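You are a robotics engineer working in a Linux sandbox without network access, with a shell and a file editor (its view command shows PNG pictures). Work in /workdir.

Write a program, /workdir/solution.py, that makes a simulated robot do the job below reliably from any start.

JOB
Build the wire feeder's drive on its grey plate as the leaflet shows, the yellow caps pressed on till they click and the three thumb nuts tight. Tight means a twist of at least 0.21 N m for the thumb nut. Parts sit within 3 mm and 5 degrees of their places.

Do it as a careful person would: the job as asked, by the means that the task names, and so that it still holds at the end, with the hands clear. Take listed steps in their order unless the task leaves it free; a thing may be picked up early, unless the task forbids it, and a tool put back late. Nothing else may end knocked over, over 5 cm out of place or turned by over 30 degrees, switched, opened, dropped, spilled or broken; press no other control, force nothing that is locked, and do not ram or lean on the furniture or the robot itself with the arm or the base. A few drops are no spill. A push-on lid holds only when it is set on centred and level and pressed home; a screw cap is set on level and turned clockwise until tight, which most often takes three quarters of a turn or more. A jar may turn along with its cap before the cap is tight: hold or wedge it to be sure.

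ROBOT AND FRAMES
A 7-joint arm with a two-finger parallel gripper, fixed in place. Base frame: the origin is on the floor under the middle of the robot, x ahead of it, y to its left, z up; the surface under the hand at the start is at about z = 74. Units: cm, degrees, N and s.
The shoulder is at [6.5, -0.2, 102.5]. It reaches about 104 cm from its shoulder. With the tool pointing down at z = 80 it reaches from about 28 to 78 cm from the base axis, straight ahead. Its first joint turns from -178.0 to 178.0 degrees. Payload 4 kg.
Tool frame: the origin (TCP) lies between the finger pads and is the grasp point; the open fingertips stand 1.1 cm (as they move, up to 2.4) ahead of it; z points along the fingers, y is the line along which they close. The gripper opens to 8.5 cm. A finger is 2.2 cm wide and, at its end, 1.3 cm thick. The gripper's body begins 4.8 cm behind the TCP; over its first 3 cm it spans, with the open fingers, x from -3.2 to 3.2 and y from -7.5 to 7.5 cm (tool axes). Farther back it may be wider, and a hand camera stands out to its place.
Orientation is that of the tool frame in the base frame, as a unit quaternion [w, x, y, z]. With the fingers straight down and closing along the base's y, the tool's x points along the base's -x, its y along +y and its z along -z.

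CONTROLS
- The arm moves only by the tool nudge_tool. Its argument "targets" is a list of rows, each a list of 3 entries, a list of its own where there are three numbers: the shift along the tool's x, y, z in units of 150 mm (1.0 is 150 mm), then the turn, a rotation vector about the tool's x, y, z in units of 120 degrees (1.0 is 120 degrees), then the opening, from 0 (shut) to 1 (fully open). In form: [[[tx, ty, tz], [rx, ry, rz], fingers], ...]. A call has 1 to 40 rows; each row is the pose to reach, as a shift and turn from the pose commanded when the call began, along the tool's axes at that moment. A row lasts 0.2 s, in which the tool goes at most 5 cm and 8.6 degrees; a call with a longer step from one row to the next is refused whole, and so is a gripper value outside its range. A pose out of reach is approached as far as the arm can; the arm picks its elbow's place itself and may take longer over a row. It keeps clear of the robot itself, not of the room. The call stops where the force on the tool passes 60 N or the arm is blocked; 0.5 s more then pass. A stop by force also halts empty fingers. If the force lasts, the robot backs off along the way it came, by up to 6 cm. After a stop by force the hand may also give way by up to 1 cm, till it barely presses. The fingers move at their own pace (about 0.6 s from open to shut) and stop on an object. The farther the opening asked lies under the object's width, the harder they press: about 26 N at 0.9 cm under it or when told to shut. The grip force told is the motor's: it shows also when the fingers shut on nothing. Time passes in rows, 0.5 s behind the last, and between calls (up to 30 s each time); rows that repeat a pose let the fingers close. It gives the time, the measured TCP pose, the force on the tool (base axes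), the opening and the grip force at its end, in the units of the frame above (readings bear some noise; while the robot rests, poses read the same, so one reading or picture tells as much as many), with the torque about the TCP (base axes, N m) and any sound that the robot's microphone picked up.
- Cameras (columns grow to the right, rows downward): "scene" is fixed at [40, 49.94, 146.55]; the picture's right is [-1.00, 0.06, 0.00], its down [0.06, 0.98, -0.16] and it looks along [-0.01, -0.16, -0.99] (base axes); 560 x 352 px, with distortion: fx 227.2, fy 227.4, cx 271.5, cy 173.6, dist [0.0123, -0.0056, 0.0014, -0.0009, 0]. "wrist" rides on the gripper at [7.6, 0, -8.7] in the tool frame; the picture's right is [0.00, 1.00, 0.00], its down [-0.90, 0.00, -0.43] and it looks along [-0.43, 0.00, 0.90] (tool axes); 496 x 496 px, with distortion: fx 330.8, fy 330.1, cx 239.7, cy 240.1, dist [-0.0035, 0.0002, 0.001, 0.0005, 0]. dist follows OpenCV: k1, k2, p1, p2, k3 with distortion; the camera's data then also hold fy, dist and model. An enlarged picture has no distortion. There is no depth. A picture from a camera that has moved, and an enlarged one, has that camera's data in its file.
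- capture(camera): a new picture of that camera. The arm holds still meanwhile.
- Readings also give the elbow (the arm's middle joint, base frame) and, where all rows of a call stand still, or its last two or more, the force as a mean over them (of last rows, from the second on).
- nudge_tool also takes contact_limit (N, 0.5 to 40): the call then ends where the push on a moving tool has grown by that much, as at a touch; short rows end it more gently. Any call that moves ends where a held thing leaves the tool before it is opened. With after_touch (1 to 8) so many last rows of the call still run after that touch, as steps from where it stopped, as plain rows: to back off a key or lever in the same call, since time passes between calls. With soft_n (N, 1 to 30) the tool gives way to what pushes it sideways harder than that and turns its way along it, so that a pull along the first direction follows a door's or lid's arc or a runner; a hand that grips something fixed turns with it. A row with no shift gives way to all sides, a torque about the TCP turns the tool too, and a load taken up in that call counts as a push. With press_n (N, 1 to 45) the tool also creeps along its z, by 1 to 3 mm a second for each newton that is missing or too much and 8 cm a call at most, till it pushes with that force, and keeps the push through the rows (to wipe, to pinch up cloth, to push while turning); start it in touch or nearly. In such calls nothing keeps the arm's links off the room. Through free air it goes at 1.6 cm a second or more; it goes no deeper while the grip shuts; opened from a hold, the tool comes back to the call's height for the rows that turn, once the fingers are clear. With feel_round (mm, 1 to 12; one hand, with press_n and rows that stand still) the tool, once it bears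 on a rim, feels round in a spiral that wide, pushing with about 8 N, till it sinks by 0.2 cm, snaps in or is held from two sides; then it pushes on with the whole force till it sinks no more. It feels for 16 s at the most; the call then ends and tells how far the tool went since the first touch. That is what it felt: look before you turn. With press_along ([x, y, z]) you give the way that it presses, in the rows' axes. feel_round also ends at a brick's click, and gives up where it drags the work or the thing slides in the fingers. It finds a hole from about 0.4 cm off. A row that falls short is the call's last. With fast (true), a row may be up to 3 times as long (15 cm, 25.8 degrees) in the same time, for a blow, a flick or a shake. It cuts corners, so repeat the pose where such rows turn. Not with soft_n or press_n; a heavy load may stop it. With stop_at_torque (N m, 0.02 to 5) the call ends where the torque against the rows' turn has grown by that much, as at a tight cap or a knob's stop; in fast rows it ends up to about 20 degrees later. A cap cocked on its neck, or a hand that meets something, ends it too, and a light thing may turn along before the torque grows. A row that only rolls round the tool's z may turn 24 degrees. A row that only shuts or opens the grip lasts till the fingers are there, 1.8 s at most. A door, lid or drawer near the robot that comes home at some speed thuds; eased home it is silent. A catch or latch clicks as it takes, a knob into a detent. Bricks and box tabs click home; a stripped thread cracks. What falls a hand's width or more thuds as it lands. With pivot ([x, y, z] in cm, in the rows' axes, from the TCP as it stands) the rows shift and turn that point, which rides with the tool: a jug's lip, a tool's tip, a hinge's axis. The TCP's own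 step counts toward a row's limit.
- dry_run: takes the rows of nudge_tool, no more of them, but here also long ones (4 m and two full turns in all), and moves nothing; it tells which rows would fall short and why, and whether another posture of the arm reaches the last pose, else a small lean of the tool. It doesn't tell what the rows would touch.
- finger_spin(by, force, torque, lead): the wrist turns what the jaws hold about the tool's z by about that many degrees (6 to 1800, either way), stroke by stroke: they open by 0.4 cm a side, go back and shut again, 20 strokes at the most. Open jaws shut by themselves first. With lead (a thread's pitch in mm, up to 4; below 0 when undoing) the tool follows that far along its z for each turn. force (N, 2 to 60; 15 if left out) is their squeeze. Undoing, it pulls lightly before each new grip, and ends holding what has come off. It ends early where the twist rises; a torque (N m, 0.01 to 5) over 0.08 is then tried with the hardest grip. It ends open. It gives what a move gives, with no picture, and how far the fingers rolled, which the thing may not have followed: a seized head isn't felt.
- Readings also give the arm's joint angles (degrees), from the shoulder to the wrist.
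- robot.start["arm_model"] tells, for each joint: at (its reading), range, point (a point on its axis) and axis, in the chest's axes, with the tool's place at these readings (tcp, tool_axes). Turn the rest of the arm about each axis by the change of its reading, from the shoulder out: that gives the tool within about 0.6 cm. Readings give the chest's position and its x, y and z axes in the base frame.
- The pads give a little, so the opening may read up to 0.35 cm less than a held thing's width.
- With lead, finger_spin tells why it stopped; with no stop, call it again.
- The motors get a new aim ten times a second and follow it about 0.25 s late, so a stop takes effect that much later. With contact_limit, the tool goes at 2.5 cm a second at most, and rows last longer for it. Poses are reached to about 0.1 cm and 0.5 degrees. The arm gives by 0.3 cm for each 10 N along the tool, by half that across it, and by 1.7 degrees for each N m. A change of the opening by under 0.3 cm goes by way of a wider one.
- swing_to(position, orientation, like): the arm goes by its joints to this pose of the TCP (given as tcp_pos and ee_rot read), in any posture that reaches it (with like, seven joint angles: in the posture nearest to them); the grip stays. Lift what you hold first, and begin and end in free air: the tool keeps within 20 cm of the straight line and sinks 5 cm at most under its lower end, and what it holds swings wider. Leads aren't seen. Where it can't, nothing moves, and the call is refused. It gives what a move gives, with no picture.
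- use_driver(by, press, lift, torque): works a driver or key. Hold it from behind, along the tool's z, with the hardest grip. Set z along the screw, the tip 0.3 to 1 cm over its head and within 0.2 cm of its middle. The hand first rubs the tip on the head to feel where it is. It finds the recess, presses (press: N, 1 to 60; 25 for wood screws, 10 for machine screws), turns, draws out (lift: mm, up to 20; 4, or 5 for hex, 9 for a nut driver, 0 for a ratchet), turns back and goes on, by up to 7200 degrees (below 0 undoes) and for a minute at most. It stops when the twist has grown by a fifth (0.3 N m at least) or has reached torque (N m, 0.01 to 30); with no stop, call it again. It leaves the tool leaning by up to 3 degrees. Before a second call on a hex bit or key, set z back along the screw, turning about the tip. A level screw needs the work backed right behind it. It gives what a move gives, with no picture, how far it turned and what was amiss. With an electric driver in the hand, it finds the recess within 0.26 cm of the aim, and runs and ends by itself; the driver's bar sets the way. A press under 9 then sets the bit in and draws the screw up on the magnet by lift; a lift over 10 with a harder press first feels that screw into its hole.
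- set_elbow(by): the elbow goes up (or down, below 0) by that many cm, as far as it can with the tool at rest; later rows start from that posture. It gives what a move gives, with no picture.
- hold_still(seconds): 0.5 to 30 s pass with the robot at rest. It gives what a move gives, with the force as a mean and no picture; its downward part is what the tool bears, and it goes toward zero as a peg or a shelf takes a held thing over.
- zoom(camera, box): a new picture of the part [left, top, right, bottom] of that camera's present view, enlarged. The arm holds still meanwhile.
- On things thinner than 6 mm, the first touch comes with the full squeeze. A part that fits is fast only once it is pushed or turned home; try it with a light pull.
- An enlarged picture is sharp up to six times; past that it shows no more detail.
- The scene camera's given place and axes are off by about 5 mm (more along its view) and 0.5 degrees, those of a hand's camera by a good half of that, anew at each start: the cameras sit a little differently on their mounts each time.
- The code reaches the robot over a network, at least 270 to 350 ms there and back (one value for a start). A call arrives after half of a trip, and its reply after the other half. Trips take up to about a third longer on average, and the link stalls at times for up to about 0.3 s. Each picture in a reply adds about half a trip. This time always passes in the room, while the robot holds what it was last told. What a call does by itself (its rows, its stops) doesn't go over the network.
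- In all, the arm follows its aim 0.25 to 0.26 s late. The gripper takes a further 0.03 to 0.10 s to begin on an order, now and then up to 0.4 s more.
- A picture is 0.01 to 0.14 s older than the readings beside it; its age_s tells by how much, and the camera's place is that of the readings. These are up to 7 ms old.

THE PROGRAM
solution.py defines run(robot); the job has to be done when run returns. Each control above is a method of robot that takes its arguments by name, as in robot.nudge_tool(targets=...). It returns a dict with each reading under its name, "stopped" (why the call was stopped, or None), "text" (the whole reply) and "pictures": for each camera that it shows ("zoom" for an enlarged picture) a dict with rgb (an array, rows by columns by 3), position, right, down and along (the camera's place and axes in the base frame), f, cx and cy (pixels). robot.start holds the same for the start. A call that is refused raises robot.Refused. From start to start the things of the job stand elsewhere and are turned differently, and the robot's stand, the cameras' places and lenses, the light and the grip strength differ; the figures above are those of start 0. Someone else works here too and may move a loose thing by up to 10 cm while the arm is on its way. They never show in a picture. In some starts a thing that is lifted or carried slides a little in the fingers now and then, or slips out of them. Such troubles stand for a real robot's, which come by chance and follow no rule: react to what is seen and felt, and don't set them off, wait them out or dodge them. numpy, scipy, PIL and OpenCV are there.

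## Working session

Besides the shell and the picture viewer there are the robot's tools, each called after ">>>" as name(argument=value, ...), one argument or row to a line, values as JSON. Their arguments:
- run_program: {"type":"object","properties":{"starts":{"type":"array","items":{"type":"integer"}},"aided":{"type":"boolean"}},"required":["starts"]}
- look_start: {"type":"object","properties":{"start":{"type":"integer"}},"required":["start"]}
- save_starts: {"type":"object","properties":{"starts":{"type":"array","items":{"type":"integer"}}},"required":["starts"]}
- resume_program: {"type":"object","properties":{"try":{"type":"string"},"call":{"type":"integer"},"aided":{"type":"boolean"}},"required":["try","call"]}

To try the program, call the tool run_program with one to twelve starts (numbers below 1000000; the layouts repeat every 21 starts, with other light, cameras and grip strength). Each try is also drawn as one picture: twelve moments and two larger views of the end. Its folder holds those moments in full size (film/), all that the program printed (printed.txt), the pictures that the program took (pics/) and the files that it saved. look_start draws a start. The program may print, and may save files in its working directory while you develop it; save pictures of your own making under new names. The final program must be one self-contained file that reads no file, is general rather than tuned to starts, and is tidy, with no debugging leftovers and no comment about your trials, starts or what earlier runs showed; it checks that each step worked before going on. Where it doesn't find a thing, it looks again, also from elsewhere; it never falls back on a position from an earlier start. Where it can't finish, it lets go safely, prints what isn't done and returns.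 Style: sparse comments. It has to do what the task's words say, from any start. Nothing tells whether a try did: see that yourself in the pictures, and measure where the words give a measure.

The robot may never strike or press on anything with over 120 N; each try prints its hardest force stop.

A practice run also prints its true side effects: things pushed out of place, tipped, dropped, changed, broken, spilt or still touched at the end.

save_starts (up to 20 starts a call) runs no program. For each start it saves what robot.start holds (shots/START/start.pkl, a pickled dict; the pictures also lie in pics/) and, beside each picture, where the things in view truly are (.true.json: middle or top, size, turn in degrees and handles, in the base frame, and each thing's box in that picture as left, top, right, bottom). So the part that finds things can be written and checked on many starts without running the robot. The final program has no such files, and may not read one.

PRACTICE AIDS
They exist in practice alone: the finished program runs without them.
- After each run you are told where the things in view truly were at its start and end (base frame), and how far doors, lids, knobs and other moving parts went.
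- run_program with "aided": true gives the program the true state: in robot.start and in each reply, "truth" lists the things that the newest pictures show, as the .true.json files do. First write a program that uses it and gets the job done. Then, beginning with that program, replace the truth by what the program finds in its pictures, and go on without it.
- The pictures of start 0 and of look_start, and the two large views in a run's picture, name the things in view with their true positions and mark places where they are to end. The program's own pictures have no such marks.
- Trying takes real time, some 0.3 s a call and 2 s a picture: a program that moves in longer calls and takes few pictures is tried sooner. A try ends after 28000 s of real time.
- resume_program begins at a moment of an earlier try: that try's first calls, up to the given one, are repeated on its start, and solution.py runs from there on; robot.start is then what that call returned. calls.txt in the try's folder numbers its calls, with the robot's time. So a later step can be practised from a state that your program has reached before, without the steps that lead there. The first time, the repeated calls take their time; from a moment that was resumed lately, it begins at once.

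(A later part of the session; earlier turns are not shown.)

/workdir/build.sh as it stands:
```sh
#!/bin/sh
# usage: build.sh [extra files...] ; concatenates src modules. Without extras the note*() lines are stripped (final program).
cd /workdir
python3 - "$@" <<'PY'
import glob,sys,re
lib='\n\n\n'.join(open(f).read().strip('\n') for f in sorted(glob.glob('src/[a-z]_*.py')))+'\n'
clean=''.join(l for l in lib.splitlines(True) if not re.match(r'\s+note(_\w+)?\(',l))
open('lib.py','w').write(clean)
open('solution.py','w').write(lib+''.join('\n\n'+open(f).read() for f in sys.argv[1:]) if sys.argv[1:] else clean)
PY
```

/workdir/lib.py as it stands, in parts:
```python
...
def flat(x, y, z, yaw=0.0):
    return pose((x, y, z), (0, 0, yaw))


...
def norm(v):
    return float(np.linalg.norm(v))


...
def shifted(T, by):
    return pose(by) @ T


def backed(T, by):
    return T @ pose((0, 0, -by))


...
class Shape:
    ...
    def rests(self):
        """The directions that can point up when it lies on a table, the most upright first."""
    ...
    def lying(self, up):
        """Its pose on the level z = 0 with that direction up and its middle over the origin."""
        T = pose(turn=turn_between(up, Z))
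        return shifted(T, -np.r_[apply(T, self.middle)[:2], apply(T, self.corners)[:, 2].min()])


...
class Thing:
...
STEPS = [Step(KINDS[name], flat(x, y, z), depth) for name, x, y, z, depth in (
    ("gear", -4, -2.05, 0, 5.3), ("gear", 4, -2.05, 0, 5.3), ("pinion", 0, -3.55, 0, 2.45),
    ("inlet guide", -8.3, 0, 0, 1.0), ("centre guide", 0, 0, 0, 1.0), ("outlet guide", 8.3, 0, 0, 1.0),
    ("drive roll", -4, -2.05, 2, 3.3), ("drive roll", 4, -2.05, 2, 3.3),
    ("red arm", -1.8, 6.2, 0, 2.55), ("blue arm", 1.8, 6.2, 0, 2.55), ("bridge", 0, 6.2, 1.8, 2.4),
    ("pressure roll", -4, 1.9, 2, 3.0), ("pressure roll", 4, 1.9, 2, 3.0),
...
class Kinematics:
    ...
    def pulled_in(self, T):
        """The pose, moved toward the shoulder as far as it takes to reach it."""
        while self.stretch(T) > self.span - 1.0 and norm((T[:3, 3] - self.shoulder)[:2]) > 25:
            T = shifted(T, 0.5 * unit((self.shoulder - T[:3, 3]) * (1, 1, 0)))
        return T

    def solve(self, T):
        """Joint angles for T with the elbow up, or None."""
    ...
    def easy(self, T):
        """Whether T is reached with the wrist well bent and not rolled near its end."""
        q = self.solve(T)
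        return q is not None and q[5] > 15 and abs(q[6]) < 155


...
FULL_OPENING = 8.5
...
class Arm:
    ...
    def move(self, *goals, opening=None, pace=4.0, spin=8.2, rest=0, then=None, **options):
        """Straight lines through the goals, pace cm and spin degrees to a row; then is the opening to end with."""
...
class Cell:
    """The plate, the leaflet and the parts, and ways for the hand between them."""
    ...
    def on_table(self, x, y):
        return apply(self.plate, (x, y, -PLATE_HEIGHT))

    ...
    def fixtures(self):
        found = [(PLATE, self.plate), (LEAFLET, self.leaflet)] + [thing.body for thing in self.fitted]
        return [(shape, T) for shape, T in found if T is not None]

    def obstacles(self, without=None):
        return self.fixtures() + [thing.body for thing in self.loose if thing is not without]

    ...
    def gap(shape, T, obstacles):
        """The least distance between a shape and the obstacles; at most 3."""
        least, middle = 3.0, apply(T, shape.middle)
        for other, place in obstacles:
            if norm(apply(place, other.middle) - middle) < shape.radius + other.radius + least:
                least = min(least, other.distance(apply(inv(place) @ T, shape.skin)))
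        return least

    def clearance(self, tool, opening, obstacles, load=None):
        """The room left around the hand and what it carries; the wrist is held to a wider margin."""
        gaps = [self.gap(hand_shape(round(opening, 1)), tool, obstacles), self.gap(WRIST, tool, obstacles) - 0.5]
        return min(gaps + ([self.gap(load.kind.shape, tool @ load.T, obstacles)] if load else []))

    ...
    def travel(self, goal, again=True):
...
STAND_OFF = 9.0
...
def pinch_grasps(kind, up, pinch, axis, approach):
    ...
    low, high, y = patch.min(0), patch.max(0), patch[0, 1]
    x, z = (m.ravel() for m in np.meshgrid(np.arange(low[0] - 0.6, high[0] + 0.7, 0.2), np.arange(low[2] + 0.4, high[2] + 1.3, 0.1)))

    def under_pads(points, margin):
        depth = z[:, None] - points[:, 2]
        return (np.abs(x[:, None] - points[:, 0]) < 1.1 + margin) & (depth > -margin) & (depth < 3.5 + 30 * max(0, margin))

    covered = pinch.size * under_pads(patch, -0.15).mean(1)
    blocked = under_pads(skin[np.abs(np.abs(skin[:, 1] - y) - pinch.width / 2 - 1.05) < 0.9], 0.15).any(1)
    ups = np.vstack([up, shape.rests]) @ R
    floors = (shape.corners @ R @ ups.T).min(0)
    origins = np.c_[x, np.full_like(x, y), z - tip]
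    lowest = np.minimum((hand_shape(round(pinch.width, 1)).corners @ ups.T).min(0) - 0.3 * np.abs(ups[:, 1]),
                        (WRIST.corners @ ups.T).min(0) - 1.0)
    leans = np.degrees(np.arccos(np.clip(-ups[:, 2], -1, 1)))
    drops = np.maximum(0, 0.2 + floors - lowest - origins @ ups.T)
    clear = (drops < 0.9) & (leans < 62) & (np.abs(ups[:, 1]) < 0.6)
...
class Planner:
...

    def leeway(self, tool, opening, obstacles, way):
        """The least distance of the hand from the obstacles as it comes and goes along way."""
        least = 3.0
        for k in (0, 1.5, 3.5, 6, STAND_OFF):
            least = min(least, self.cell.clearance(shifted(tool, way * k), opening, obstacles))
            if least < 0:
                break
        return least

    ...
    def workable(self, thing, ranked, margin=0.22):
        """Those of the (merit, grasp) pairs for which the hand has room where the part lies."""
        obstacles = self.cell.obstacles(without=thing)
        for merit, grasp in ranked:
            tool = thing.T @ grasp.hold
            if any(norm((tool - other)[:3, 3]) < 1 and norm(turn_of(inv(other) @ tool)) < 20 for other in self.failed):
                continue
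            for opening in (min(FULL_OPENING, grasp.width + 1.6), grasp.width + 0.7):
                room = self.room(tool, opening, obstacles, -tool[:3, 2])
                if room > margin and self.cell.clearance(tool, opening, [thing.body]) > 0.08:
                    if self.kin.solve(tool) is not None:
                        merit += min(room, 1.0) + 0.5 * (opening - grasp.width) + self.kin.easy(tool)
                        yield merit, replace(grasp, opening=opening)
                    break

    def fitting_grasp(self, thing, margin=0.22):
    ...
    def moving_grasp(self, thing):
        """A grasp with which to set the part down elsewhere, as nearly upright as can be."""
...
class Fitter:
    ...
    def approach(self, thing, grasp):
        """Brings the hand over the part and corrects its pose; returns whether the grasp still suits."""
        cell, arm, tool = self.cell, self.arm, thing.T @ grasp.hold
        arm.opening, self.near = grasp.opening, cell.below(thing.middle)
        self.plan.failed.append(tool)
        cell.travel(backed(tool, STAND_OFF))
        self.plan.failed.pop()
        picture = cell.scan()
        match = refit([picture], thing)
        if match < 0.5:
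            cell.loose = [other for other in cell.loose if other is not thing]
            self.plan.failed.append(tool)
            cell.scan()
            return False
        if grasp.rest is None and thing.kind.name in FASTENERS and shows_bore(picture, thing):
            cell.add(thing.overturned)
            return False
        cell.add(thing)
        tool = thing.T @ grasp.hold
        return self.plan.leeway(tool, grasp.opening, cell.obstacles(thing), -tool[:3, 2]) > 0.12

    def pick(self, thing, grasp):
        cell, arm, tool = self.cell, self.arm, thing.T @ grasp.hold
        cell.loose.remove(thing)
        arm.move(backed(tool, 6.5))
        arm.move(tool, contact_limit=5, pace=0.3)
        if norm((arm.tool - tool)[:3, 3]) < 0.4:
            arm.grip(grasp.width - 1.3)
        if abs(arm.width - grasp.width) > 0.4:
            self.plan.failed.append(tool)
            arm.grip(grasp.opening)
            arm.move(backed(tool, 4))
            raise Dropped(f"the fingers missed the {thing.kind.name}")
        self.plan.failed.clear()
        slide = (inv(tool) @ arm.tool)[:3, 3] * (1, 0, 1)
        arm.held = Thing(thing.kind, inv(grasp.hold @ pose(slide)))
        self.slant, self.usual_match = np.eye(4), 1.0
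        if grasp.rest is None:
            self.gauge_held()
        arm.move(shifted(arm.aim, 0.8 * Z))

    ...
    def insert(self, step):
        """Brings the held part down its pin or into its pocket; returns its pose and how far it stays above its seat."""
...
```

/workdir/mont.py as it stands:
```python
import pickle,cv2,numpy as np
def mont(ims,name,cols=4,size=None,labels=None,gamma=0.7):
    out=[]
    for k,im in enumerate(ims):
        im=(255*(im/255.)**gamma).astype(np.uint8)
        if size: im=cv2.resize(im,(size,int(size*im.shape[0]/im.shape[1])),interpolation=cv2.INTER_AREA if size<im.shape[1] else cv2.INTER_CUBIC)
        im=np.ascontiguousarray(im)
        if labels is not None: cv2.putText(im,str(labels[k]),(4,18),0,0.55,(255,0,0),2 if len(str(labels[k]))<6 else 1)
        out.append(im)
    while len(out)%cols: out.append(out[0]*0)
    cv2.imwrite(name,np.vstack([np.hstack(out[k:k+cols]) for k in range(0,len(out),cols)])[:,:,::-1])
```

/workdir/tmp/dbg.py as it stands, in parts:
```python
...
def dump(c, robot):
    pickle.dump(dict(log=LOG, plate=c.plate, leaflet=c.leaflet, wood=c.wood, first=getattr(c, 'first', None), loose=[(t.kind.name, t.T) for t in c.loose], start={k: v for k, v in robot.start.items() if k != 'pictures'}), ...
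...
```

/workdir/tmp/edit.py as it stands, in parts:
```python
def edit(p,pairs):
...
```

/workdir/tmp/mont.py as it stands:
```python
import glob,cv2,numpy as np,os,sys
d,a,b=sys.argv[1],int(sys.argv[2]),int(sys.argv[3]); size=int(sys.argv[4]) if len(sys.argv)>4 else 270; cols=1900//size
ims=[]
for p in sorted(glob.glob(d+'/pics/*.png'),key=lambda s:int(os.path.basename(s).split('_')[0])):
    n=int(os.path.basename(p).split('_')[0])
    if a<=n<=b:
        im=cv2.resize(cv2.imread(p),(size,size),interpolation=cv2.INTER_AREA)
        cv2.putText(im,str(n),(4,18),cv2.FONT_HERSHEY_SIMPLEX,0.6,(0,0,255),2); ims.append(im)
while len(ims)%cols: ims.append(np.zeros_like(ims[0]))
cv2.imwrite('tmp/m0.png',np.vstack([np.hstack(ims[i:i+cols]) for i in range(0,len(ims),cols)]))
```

```bash
cd /workdir; grep -v '^   ' runs/039_start10/debug.txt | sed -n '/STEP inlet/,/STEP drive/p' | cut -c1-220
```

```text
=== STEP inlet guide 364.0
grasp inlet guide [65.883 38.878 74.058] 0 [0. 0. 1.] 1.56 3.2 [32.129 70.492 77.104 -0.     0.    50.609]
close look [0.03  0.124 0.   ] [ 0.    -0.    -0.133] 0.97
width 1.76 1.56
set down [-22.954  -3.089  -7.   ] [0. 0. 1.]
SLID [-0.105  0.01   0.001] 0.26 1.0 free [-0.333 -0.007  1.347] [ 0.509 -2.914 -0.598] 0.37
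grasp inlet guide [53.126 24.463 74.056] 0 None 1.56 3.2 [27.438 53.088 79.002  0.     0.     0.   ]
examine 187 [61.408 27.758 74.058] ('drive roll', 0)
close look [ 0.168  0.009 -0.   ] [-0.     0.     1.375] 0.59
width 1.64 1.56
first [ 0.084 -0.057 -0.002] 0.26
SLID [-0.034 -0.037 -0.001] 0.25 1.0 free [-0.552  0.03   0.927] [ 0.082 -9.527  0.059] 0.44
off [-0.531  0.013  1.604] [0.288 9.274 0.16 ]
SLID [-0.026 -0.006  0.001] 0.37 1.0 free [-0.668 -0.014  0.729] [ 0.08  -3.346 -0.412] 0.45
off [-0.536  0.051  0.682] [0.062 3.395 0.539]
short [-0.057 -0.137 -0.261]
placed [-0.08   0.054 -0.613] [-0.009  0.566 -0.045] 0.37
SECOND LOOK (array([-1.561,  0.079,  1.863]), array([-0.152, 77.235,  0.514]))
DROPPED the inlet guide isn't seen in its place [-13.753   1.379  15.882]
ON PLATE [-9.871  0.058  1.851] 77.24330608872484
grasp inlet guide [56.261 11.378 82.908] 77 [0. 0. 1.] 1.56 3.2 [  9.695  51.014  85.753  19.645  -3.152 -98.901]
close look [ 0.003 -0.095  0.169] [-0.429  1.613  0.256] 0.94
width 1.77 1.56
set down [-26.086  -3.05   -7.   ] [0. 0. 1.]
SLID [0.071 0.012 0.011] 0.68 1.0 free [-0.128  0.015  0.17 ] [ 0.102 -1.57  -0.007] 0.84
grasp inlet guide [53.167 27.595 74.055] 0 None 1.56 3.2 [30.335 54.637 79.002 -0.    -0.    89.895]
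close look [-0.051  0.192 -0.   ] [ 0.    -0.     0.148] 0.93
width 1.59 1.56
first [0.01  0.019 0.016] 0.79
slant [-0.04  -0.001  0.052] [-0.012  0.163 -0.001]
off [ 0.024 -0.008  2.368] [-0.156  0.112 -0.373]
off [ 0.024 -0.07   1.427] [-0.125  0.046  0.162]
short [ 0.07  -0.008 -0.047]
placed [ 0.086  0.093 -0.152] [ 0.633 -1.088  0.245] 0.88
=== STEP centre guide 628.7
grasp centre guide [60.211 43.984 74.058] 0 None 1.56 3.2 [39.059 69.802 79.004  0.001  0.001 56.825]
close look [-0.026  0.135 -0.   ] [ 0.    -0.    -0.122] 0.94
width 1.61 1.56
first [0.033 0.018 0.007] 0.69
slant [ 0.248 -0.018  0.231] [-0.388 -1.12   0.037]
SLID [-0.105 -0.008  0.009] 0.7 0.69 free [ 0.044 -0.016 -0.083] [ 0.308  0.868 -0.028] 0.77
off [0.022 0.089 2.52 ] [ 0.076 -1.02   0.257]
off [-0.005  0.144  1.45 ] [ 0.367 -0.741  0.29 ]
short [ 0.108 -0.016  1.144]
FELT [ 0.058 -0.246  0.094]
placed [ 0.037  0.026 -0.108] [-0.004 -0.288 -0.192] 0.91
=== STEP outlet guide 684.6
grasp outlet guide [46.866 13.749 74.058] 0 None 1.56 3.2 [ 18.599  43.107  79.004   0.      0.    -67.395]
close look [ 0.051  0.035 -0.   ] [-0.     0.    -0.483] 0.94
width 1.61 1.56
first [0.138 0.012 0.006] 0.77
slant [-0.429  0.031  0.412] [1.091 1.872 0.337]
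off [-0.1    0.007  2.473] [-0.072  0.271 -0.275]
off [ 0.005 -0.022  1.394] [-0.105  0.272  0.127]
short [-0.023  0.013  1.328]
FELT [-0.163  0.253  0.298]
off [-0.286 -0.198  1.699] [-0.523  0.001  0.545]
off [0.041 0.011 1.389] [ 0.037 -0.21   0.082]
short [-0.017  0.002  1.388]
FELT [-0.067  0.232  0.318]
off [ 0.148 -0.043  2.477] [ 0.361  0.005 -0.043]
off [-0.096  0.044  1.282] [0.306 0.017 0.039]
short [0.022 0.13  0.258]
FELT [-0.068  0.26   0.298]
SETBACK the outlet guide didn't go on [ 8.237 -0.089  5.212]
set down [20.071  5.977 -7.   ] [0. 0. 1.]
grasp outlet guide [ 62.161 -18.569  74.061] 0 None 1.56 3.2 [-18.299  59.142  79.007  -0.      0.     90.161]
close look [ 0.154  0.265 -0.   ] [ 0.    -0.     1.056] 0.83
width 1.59 1.56
first [0.033 0.025 0.006] 0.68
slant [0.268 0.02  0.256] [ 0.292 -1.077  0.142]
SLID [-0.076 -0.005  0.   ] 0.88 0.68 free [ 0.119 -0.023 -0.189] [ 0.296 -0.437 -0.146] 0.9
off [-0.026 -0.019  2.489] [ 0.094  0.884 -0.068]
off [ 0.005 -0.071  1.409] [-0.152  0.285 -0.091]
short [-0.005 -0.015 -0.013]
placed [-0.039  0.003 -0.107] [-0.39   0.739 -0.085] 0.9
=== STEP drive roll 875.3
```

```bash
cd /workdir; grep -n '' runs/039_start10/debug.txt | sed -n '/STEP inlet/,/SECOND LOOK/p' | cut -c1-260; grep -n '' runs/039_start10/debug.txt | sed -n '/STEP outlet/,/SETBACK/p' | cut -c1-260
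```

```text
129:=== STEP inlet guide 364.0
130:grasp inlet guide [65.883 38.878 74.058] 0 [0. 0. 1.] 1.56 3.2 [32.129 70.492 77.104 -0.     0.    50.609]
131:   [170 371.0] nudge_tool {'targets': 17} tcp [65.84, 37.57, 86.06] F [0.0, -0.3, 0.6] w 3.22 q [30, 69, -11, 22, 10, 89, 48]  
132:close look [0.03  0.124 0.   ] [ 0.    -0.    -0.133] 0.97
133:   [172 373.2] nudge_tool {'targets': 1} tcp [65.83, 37.64, 83.46] F [-0.4, -0.3, -0.4] w 3.22 q [30, 70, -11, 25, 10, 86, 48]  
134:   [173 378.4] nudge_tool {'targets': 22, 'contact_limit': 5} tcp [65.6, 37.49, 76.98] F [0.5, 0.7, 0.4] w 3.18 q [30, 72, -11, 32, 10, 76, 47]  
135:   [174 379.9] nudge_tool {'targets': 2} tcp [65.62, 37.5, 77.02] F [1.0, 0.6, -0.3] w 1.76 q [30, 72, -11, 32, 10, 76, 47]  
136:width 1.76 1.56
137:   [175 380.9] nudge_tool {'targets': 1} tcp [65.65, 37.62, 77.85] F [-0.6, -0.3, -0.9] w 1.76 q [30, 72, -11, 31, 10, 78, 48]  
138:set down [-22.954  -3.089  -7.   ] [0. 0. 1.]
139:   [178 387.5] nudge_tool {'targets': 15} tcp [51.61, 23.68, 80.89] F [0.5, -0.5, -0.1] w 1.82 q [27, 43, 0, 91, 0, 47, 0]  
140:SLID [-0.105  0.01   0.001] 0.26 1.0 free [-0.333 -0.007  1.347] [ 0.509 -2.914 -0.598] 0.37
141:   [181 391.3] nudge_tool {'targets': 1, 'contact_limit': 3} tcp [51.72, 23.73, 80.06] F [0.0, -0.4, 1.1] w 1.82 q [28, 43, 0, 92, 0, 44, 0] STOP stopped in row 1: the force on the tool changed by as much as was asked 
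142:   [182 392.8] nudge_tool {'targets': 2} tcp [51.71, 23.73, 80.06] F [0.4, -0.2, 1.1] w 3.08 q [28, 43, 0, 92, 0, 44, 0]  
143:   [183 394.4] nudge_tool {'targets': 4} tcp [51.72, 23.7, 84.08] F [-0.3, 0.9, 0.2] w 3.08 q [28, 39, 0, 90, 0, 49, 0]  
144:grasp inlet guide [53.126 24.463 74.056] 0 None 1.56 3.2 [27.438 53.088 79.002  0.     0.     0.   ]
145:   [185 396.7] nudge_tool {'targets': 5} tcp [53.09, 24.49, 88.02] F [0.8, 0.6, -0.9] w 3.08 q [27, 39, 0, 83, 0, 59, 0]  
146:examine 187 [61.408 27.758 74.058] ('drive roll', 0)
147:close look [ 0.168  0.009 -0.   ] [-0.     0.     1.375] 0.59
148:   [188 408.1] nudge_tool {'targets': 1} tcp [53.42, 24.48, 85.47] F [0.5, -0.1, 0.8] w 3.08 q [27, 41, 0, 84, 0, 55, -1]  
149:   [189 413.3] nudge_tool {'targets': 22, 'contact_limit': 5} tcp [53.45, 24.44, 78.98] F [0.6, -0.3, -0.3] w 3.08 q [27, 46, 0, 87, 0, 47, -1]  
150:   [190 414.8] nudge_tool {'targets': 2} tcp [53.45, 24.44, 79.01] F [0.5, -0.2, 1.1] w 1.64 q [27, 46, 0, 87, 0, 47, -1]  
151:width 1.64 1.56
152:first [ 0.084 -0.057 -0.002] 0.26
153:   [192 416.5] nudge_tool {'targets': 1} tcp [53.39, 24.44, 79.87] F [-0.3, -0.7, -0.2] w 1.64 q [27, 46, 0, 87, 0, 48, -1]  
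154:   [194 426.9] nudge_tool {'targets': 22} tcp [56.18, 9.67, 89.57] F [1.0, -0.1, 0.3] w 1.64 q [29, 37, 31, 87, -20, 61, -84]  
155:   [195 428.3] set_elbow {'by': 20} tcp [56.17, 9.63, 89.57] F [0.1, 0.5, 0.1] w 1.64 q [26, 36, 25, 87, -16, 60, -87]  {'out of reach, approached as far as the arm can': 'row 1'}
156:   [196 429.7] nudge_tool {'targets': 3} tcp [56.19, 9.64, 88.49] F [0.7, 0.0, -0.2] w 1.64 q [26, 37, 25, 88, -17, 59, -87]  
157:SLID [-0.034 -0.037 -0.001] 0.25 1.0 free [-0.552  0.03   0.927] [ 0.082 -9.527  0.059] 0.44
158:off [-0.531  0.013  1.604] [0.288 9.274 0.16 ]
159:   [198 432.7] nudge_tool {'targets': 2} tcp [56.26, 10.0, 88.47] F [0.5, -0.2, -0.1] w 1.64 q [34, 40, 29, 85, -10, 61, -95]  
160:SLID [-0.026 -0.006  0.001] 0.37 1.0 free [-0.668 -0.014  0.729] [ 0.08  -3.346 -0.412] 0.45
161:off [-0.536  0.051  0.682] [0.062 3.395 0.539]
162:   [200 436.6] nudge_tool {'targets': 7, 'contact_limit': 5} tcp [56.17, 9.83, 87.54] F [0.1, -0.1, 0.2] w 1.64 q [36, 42, 31, 85, -8, 61, -98]  
163:short [-0.057 -0.137 -0.261]
164:   [201 438.1] nudge_tool {'targets': 2} tcp [56.19, 9.82, 87.58] F [0.5, 0.9, 0.6] w 2.19 q [36, 42, 31, 85, -8, 61, -98]  
165:   [202 440.1] nudge_tool {'targets': 6} tcp [56.21, 9.92, 97.63] F [0.9, 0.4, 0.8] w 2.19 q [36, 35, 32, 76, -6, 76, -98]  
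166:   [205 446.5] nudge_tool {'targets': 23} tcp [55.76, 1.46, 105.08] F [-0.6, -0.3, -0.8] w 8.5 q [10, 16, 11, 89, -4, 60, 4]  
167:placed [-0.08   0.054 -0.613] [-0.009  0.566 -0.045] 0.37
168:   [208 449.6] nudge_tool {'targets': 5} tcp [55.74, 1.38, 105.08] F [0.4, -1.8, 0.7] w 8.5 q [9, 16, 11, 89, -4, 60, 4]  
169:   [211 454.9] nudge_tool {'targets': 17} tcp [59.75, 4.55, 97.01] F [0.0, -0.3, 0.8] w 8.5 q [10, 39, 19, 66, -19, 84, -45]  
170:   [214 461.5] nudge_tool {'targets': 24} tcp [57.58, 15.26, 96.94] F [-0.6, 0.2, 0.0] w 8.5 q [18, 39, -6, 66, 12, 82, 50]  
171:SECOND LOOK (array([-1.561,  0.079,  1.863]), array([-0.152, 77.235,  0.514]))
243:=== STEP outlet guide 684.6
244:grasp outlet guide [46.866 13.749 74.058] 0 None 1.56 3.2 [ 18.599  43.107  79.004   0.      0.    -67.395]
245:   [290 690.9] nudge_tool {'targets': 18} tcp [46.78, 13.7, 87.98] F [-0.3, -0.5, 0.1] w 3.16 q [26, 28, 11, 104, -6, 49, -61]  
246:close look [ 0.051  0.035 -0.   ] [-0.     0.    -0.483] 0.94
247:   [292 692.9] nudge_tool {'targets': 1} tcp [46.86, 13.7, 85.47] F [-1.5, -0.6, 0.3] w 3.16 q [25, 30, 10, 105, -7, 45, -60]  
248:   [293 698.2] nudge_tool {'targets': 22, 'contact_limit': 5} tcp [46.81, 13.81, 78.94] F [-0.3, 0.2, -0.5] w 3.16 q [24, 37, 8, 109, -9, 35, -58]  
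249:   [294 699.6] nudge_tool {'targets': 2} tcp [46.83, 13.77, 78.95] F [-0.2, 0.4, 0.8] w 1.61 q [24, 37, 8, 109, -9, 35, -58]  
250:width 1.61 1.56
251:first [0.138 0.012 0.006] 0.77
252:slant [-0.429  0.031  0.412] [1.091 1.872 0.337]
253:   [296 701.4] nudge_tool {'targets': 1} tcp [46.87, 13.77, 79.79] F [0.2, 0.2, -1.3] w 1.61 q [24, 36, 9, 108, -9, 36, -59]  
254:   [298 708.3] nudge_tool {'targets': 8, 'contact_limit': 5} tcp [52.82, 18.19, 81.31] F [0.6, -0.2, -1.1] w 1.61 q [27, 41, 10, 93, -9, 47, -62]  
255:   [300 728.3] nudge_tool {'targets': 34} tcp [56.1, -6.9, 89.45] F [0.0, 1.2, -1.8] w 1.61 q [-22, 37, -23, 87, 16, 59, 85]  
256:   [301 729.7] nudge_tool {'targets': 3} tcp [56.16, -6.91, 88.42] F [0.3, -0.9, -1.1] w 1.61 q [-22, 38, -23, 87, 16, 58, 84]  
257:off [-0.1    0.007  2.473] [-0.072  0.271 -0.275]
258:   [303 731.9] nudge_tool {'targets': 3} tcp [56.14, -7.04, 87.35] F [-0.5, -0.4, -0.9] w 1.61 q [-22, 39, -23, 88, 17, 57, 84]  
259:off [ 0.005 -0.022  1.394] [-0.105  0.272  0.127]
260:   [305 734.0] nudge_tool {'targets': 6, 'contact_limit': 5} tcp [56.15, -6.98, 87.29] F [0.0, -0.1, -1.0] w 1.61 q [-22, 39, -23, 88, 17, 56, 84] STOP stopped in row 3: the force on the tool changed by as much as was asked 
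261:short [-0.023  0.013  1.328]
262:   [306 752.3] nudge_tool {'targets': 3, 'press_n': 10, 'feel_round': 3} tcp [56.01, -6.74, 86.26] F [1.1, -0.6, 11.8] w 1.61 q [-21, 38, -22, 92, 18, 51, 82]  {'the tool went since the first touch': [-0.18, 0.12, 0.01]}
263:FELT [-0.163  0.253  0.298]
264:   [307 754.3] nudge_tool {'targets': 6} tcp [56.02, -6.77, 87.62] F [-0.6, 0.2, -1.4] w 1.61 q [-21, 38, -23, 88, 17, 57, 84]  
265:off [-0.286 -0.198  1.699] [-0.523  0.001  0.545]
266:   [309 756.3] nudge_tool {'targets': 2} tcp [56.16, -7.03, 87.35] F [0.5, 0.0, -1.3] w 1.61 q [-22, 38, -22, 88, 17, 56, 84]  
267:off [0.041 0.011 1.389] [ 0.037 -0.21   0.082]
268:   [311 758.5] nudge_tool {'targets': 6, 'contact_limit': 5} tcp [56.15, -6.99, 87.35] F [0.2, -0.1, -0.3] w 1.61 q [-22, 38, -22, 88, 17, 56, 84] STOP stopped in row 3: the force on the tool changed by as much as was asked 
269:short [-0.017  0.002  1.388]
270:   [312 763.1] nudge_tool {'targets': 3, 'press_n': 10, 'feel_round': 3} tcp [56.1, -6.76, 86.28] F [-0.4, -0.2, -0.2] w 1.61 q [-21, 39, -22, 90, 18, 54, 83] STOP stopped in row 3: it sank and bears again, or is held from two sides {'the tool went since t
271:FELT [-0.067  0.232  0.318]
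272:   [313 765.2] nudge_tool {'targets': 6} tcp [56.1, -7.12, 88.5] F [0.0, 0.6, -1.1] w 1.61 q [-22, 38, -23, 88, 17, 57, 84]  
273:off [ 0.148 -0.043  2.477] [ 0.361  0.005 -0.043]
274:   [315 767.4] nudge_tool {'targets': 3} tcp [56.2, -6.89, 87.25] F [-0.1, -0.2, -1.4] w 1.61 q [-22, 38, -22, 89, 17, 56, 84]  
275:off [-0.096  0.044  1.282] [0.306 0.017 0.039]
276:   [317 770.3] nudge_tool {'targets': 6, 'contact_limit': 5} tcp [56.19, -6.86, 86.23] F [-0.1, 0.5, 0.0] w 1.61 q [-21, 40, -22, 89, 17, 55, 84] STOP stopped in row 6: the force on the tool changed by as much as was asked 
277:short [0.022 0.13  0.258]
278:   [318 787.7] nudge_tool {'targets': 3, 'press_n': 10, 'feel_round': 3} tcp [56.1, -6.73, 86.27] F [-2.7, -1.2, 6.2] w 1.61 q [-21, 38, -22, 91, 19, 52, 82]  {'the tool went since the first touch': [-0.11, 0.17, 0.01]}
279:FELT [-0.068  0.26   0.298]
280:SETBACK the outlet guide didn't go on [ 8.237 -0.089  5.212]
```

```bash
cd /workdir; ls runs/039_start10/pics | sed -n 1,400p | awk -F_ '$1>195 && $1<245' | grep png | tr '\n' ' '; grep -n -E '^ *(17[0-9]|18[0-9]|19[0-3])\b' runs/039_start10/calls.txt | cut -c1-100 | head -30; python3 tmp/mont.py runs/039_start10 196 232 300
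```

```text
198_zoom.png 202_zoom.png 205_zoom.png 214_zoom.png 215_zoom.png 221_zoom.png 222_zoom.png 227_zoom.png 233_zoom.png 236_zoom.png 240_zoom.png 243_zoom.png 170:170 371.0 s nudge_tool
171:171 371.4 s zoom
172:172 373.2 s nudge_tool
173:173 378.4 s nudge_tool
174:174 379.9 s nudge_tool
175:175 380.9 s nudge_tool
176:176 382.3 s dry_run
177:177 383.7 s dry_run
178:178 387.5 s nudge_tool
179:179 387.8 s zoom
180:180 388.6 s zoom
181:181 391.3 s nudge_tool
182:182 392.8 s nudge_tool
183:183 394.4 s nudge_tool
184:184 394.9 s dry_run
185:185 396.7 s nudge_tool
186:186 397.0 s zoom
187:187 397.8 s zoom
188:188 408.1 s nudge_tool
189:189 413.3 s nudge_tool
190:190 414.8 s nudge_tool
191:191 415.1 s zoom
192:192 416.5 s nudge_tool
193:193 421.6 s dry_run
```

View /workdir/tmp/m0.png

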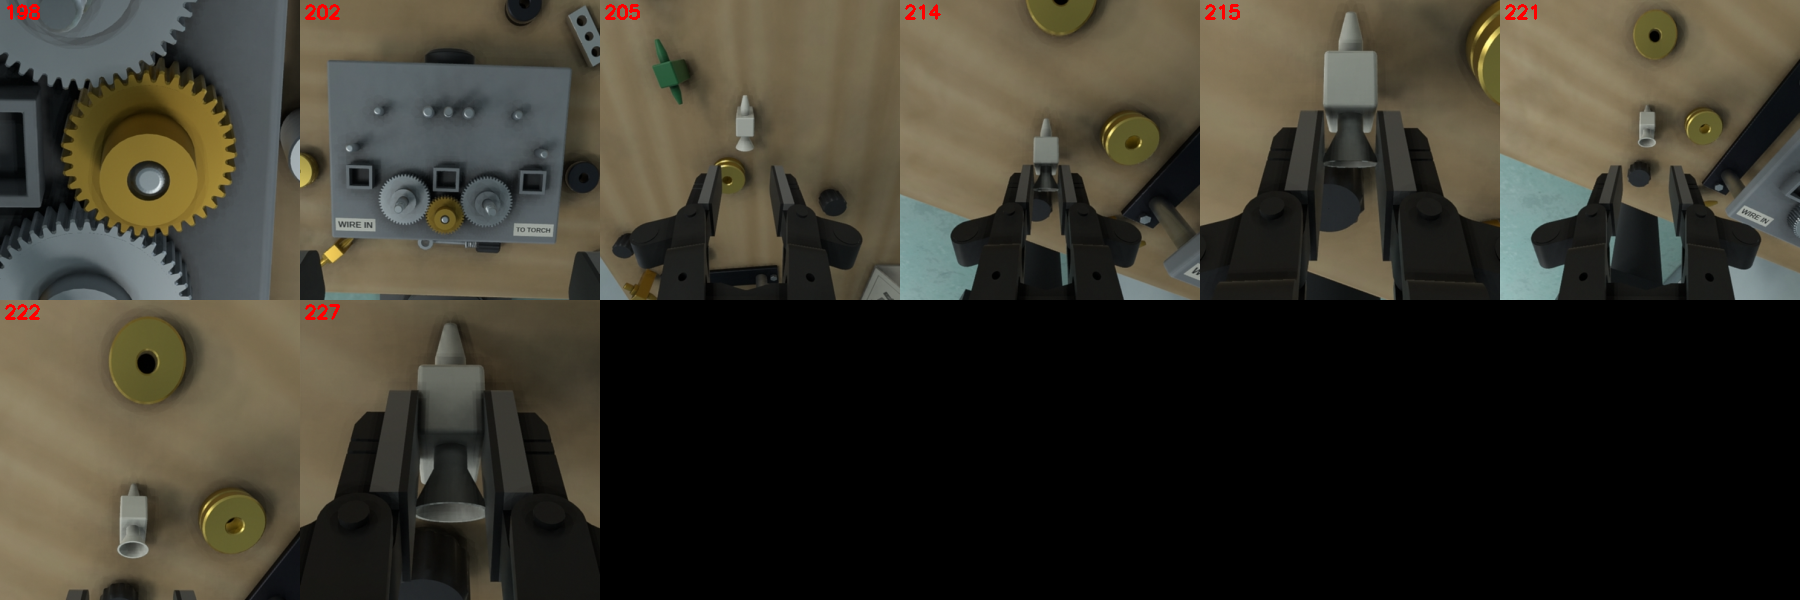

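```bash
cd /workdir; cp -r src tmp/src_v7; cp lib.py tmp/lib_v7.py; cat tmp/edit.py; cat > tmp/e1.py <<'E'
import sys; sys.path.insert(0,'tmp')
from edit import edit
edit('src/g_plan.py',[
("pinch.width / 2 - 1.05) < 0.9]","pinch.width / 2 - 1.01) < 0.9]"),
('''    def leeway(self, tool, opening, obstacles, way):''','''    def way_out(self, tool):
        """The hand comes and goes along its fingers, or nearer to the shoulder where the arm can't draw back so far."""
        return (self.kin.pulled_in(backed(tool, STAND_OFF)) - tool)[:3, 3] / STAND_OFF

    def leeway(self, tool, opening, obstacles, way):'''),
('''            for opening in (min(FULL_OPENING, grasp.width + 1.6), grasp.width + 0.7):
                room = self.room(tool, opening, obstacles, -tool[:3, 2])
                if room > margin and self.cell.clearance(tool, opening, [thing.body]) > 0.08:
                    if self.kin.solve(tool) is not None:
                        merit += min(room, 1.0) + 0.5 * (opening - grasp.width) + self.kin.easy(tool)
''','''            way = self.way_out(tool)
            for opening in (min(FULL_OPENING, grasp.width + 1.6), grasp.width + 0.7):
                room = self.room(tool, opening, obstacles, way)
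                if room > margin and self.leeway(tool, opening, [thing.body], way) > 0.08:
                    if self.kin.solve(tool) is not None:
                        merit += min(room, 1.0) + 0.5 * (opening - grasp.width) + self.kin.easy(tool) - 3 * norm(way + tool[:3, 2])
'''),
])
edit('src/h_job.py',[
("cell.travel(backed(tool, STAND_OFF))","cell.travel(shifted(tool, STAND_OFF * self.plan.way_out(tool)))"),
("cell.obstacles(thing), -tool[:3, 2]) > 0.12","cell.obstacles(thing), self.plan.way_out(tool)) > 0.12"),
('''        cell.loose.remove(thing)
        arm.move(backed(tool, 6.5))
''','''        way = self.plan.way_out(tool)
        cell.loose.remove(thing)
        arm.move(shifted(tool, 6.5 * way))
'''),
("            arm.move(backed(tool, 4))\n","            arm.move(shifted(tool, 4 * way))\n"),
])
E
python3 tmp/e1.py; ./build.sh; cp tmp/v6_solution.py solution.py
cat > tmp/mc.py <<'E'
import sys,pickle,time,importlib; sys.path[:0]=['/workdir','/workdir/tmp']
from multiprocessing import Pool
import numpy as np
M=importlib.import_module(sys.argv[1]); globals().update({k:v for k,v in vars(M).items() if not k.startswith('__')})
L=pickle.load(open('tmp/layouts.pkl','rb'))
class A: pass
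def case(seed):
    rng=np.random.default_rng(seed); s=seed%21; d=L[s]; start=pickle.load(open(f'shots/{s}/start.pkl','rb'))
    arm=A(); arm.kin=Kinematics(start); arm.held=None
    cell=Cell(arm); cell.plate,cell.leaflet=d['plate'],d['leaflet']; plan=Planner(cell)
    k=rng.integers(20); kind=STEPS[k].kind
    cell.fitted=[Thing(st.kind,cell.plate@st.place) for st in STEPS[:k]]
    while True:
        x,y=rng.uniform(-20,20),rng.uniform(-14,20)
        up=kind.shape.rests[rng.integers(len(kind.shape.rests))]
        th=Thing(kind,flat(*cell.on_table(x,y),rng.uniform(0,360))@kind.shape.lying(up))
        if cell.gap(*th.body,cell.fixtures())>0: break
    cell.loose=[th]
    g=plan.fitting_grasp(th) or plan.moving_grasp(th)
    return seed,kind.name,x,y,round(th.tilt),g is not None,cell.gap(*th.body,cell.fixtures()),th.T
if __name__=='__main__':
    with Pool() as p: R=p.map(case,range(int(sys.argv[2])),4)
    pickle.dump(R,open(f'tmp/mc_{sys.argv[1]}.pkl','wb'))
    print(len(R),'no grasp',sum(not r[5] for r in R))
    for r in R:
        if not r[5]: print(r[0],r[1],'%.1f %.1f'%r[2:4],r[4],'gap %.1f'%r[6])
E
nproc; export OMP_NUM_THREADS=1 OPENBLAS_NUM_THREADS=1; time python3 tmp/mc.py lib_v7 420 | head -1; time python3 tmp/mc.py lib 420
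```

```text
def edit(p,pairs):
    p='/workdir/src/'+p; s=open(p).read()
    for a,b in pairs:
        if isinstance(a,tuple):
            i=s.index(a[0]); j=s.index(a[1],i) if a[1] else len(s)
            s=s[:i]+b+s[j:]
        else:
            assert a in s,(p,a); s=s.replace(a,b)
    open(p,'w').write(s)
2
Still running in the background as job /tmp/bash_jobs.1000/17c5911c2625 (pid 5522).Traceback (most recent call last):
  File "/workdir/tmp/e1.py", line 3, in <module>
    edit('src/g_plan.py',[
    ~~~~^^^^^^^^^^^^^^^^^^
    ("pinch.width / 2 - 1.05) < 0.9]","pinch.width / 2 - 1.01) < 0.9]"),
    ^^^^^^^^^^^^^^^^^^^^^^^^^^^^^^^^^^^^^^^^^^^^^^^^^^^^^^^^^^^^^^^^^^^^
    ...<16 lines>...
    '''),
    ^^^^^
    ])
    ^^
  File "/workdir/tmp/edit.py", line 2, in edit
    p='/workdir/src/'+p; s=open(p).read()
                           ~~~~^^^
FileNotFoundError: [Errno 2] No such file or directory: '/workdir/src/src/g_plan.py'
multiprocessing.pool.RemoteTraceback: 
"""
Traceback (most recent call last):
  File "/workdir/tmp/mc.py", line 8, in case
    rng=np.random.default_rng(seed); s=seed%21; d=L[s]; start=pickle.load(open(f'shots/{s}/start.pkl','rb'))
                                                  ~^^^
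KeyError: 9
"""

The above exception was the direct cause of the following exception:

Traceback (most recent call last):
  File "/workdir/tmp/mc.py", line 22, in <module>
    with Pool() as p: R=p.map(case,range(int(sys.argv[2])),4)
                        ~~~~~^^^^^^^^^^^^^^^^^^^^^^^^^^^^^^^^
KeyError: 9

real	8m0.579s
user	15m38.531s
sys	0m2.420s
```

```bash
cd /workdir; kill -- -$(cat /tmp/bash_jobs.1000/17c5911c2625/pid); sleep 1; pkill -f tmp/mc.py; sed -i "s#'src/#'#" tmp/e1.py; python3 tmp/e1.py && ./build.sh; cp tmp/v6_solution.py solution.py; diff lib.py tmp/lib_v7.py | head -50; python3 -c "
import pickle; L=pickle.load(open('tmp/layouts.pkl','rb')); print(sorted(L))"
```

```text
1435c1435
<     blocked = under_pads(skin[np.abs(np.abs(skin[:, 1] - y) - pinch.width / 2 - 1.01) < 0.9], 0.15).any(1)
---
>     blocked = under_pads(skin[np.abs(np.abs(skin[:, 1] - y) - pinch.width / 2 - 1.05) < 0.9], 0.15).any(1)
1488,1491d1487
<     def way_out(self, tool):
<         """The hand comes and goes along its fingers, or nearer to the shoulder where the arm can't draw back so far."""
<         return (self.kin.pulled_in(backed(tool, STAND_OFF)) - tool)[:3, 3] / STAND_OFF
< 
1528d1523
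<             way = self.way_out(tool)
1530,1531c1525,1526
<                 room = self.room(tool, opening, obstacles, way)
<                 if room > margin and self.leeway(tool, opening, [thing.body], way) > 0.08:
---
>                 room = self.room(tool, opening, obstacles, -tool[:3, 2])
>                 if room > margin and self.cell.clearance(tool, opening, [thing.body]) > 0.08:
1533c1528
<                         merit += min(room, 1.0) + 0.5 * (opening - grasp.width) + self.kin.easy(tool) - 3 * norm(way + tool[:3, 2])
---
>                         merit += min(room, 1.0) + 0.5 * (opening - grasp.width) + self.kin.easy(tool)
1671c1666
<         cell.travel(shifted(tool, STAND_OFF * self.plan.way_out(tool)))
---
>         cell.travel(backed(tool, STAND_OFF))
1685c1680
<         return self.plan.leeway(tool, grasp.opening, cell.obstacles(thing), self.plan.way_out(tool)) > 0.12
---
>         return self.plan.leeway(tool, grasp.opening, cell.obstacles(thing), -tool[:3, 2]) > 0.12
1689d1683
<         way = self.plan.way_out(tool)
1691c1685
<         arm.move(shifted(tool, 6.5 * way))
---
>         arm.move(backed(tool, 6.5))
1698c1692
<             arm.move(shifted(tool, 4 * way))
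---
>             arm.move(backed(tool, 4))
[0, 1, 2, 3, 4, 5, 6, 7, 8, 10, 12, 13, 14, 15, 17, 19]
```

```bash
cd /workdir; sed -i 's/s=seed%21;/s=sorted(L)[seed%len(L)];/' tmp/mc.py; export OMP_NUM_THREADS=1 OPENBLAS_NUM_THREADS=1; time python3 tmp/mc.py lib 200
```

```text
200 no grasp 4
86 nut -5.3 13.0 90 gap 0.9
101 drive roll -5.6 12.7 90 gap 0.3
104 cap -5.0 11.6 89 gap 0.4
161 nut 3.5 -8.1 90 gap 0.4
real	7m18.601s
user	13m26.634s
sys	0m3.345s
```

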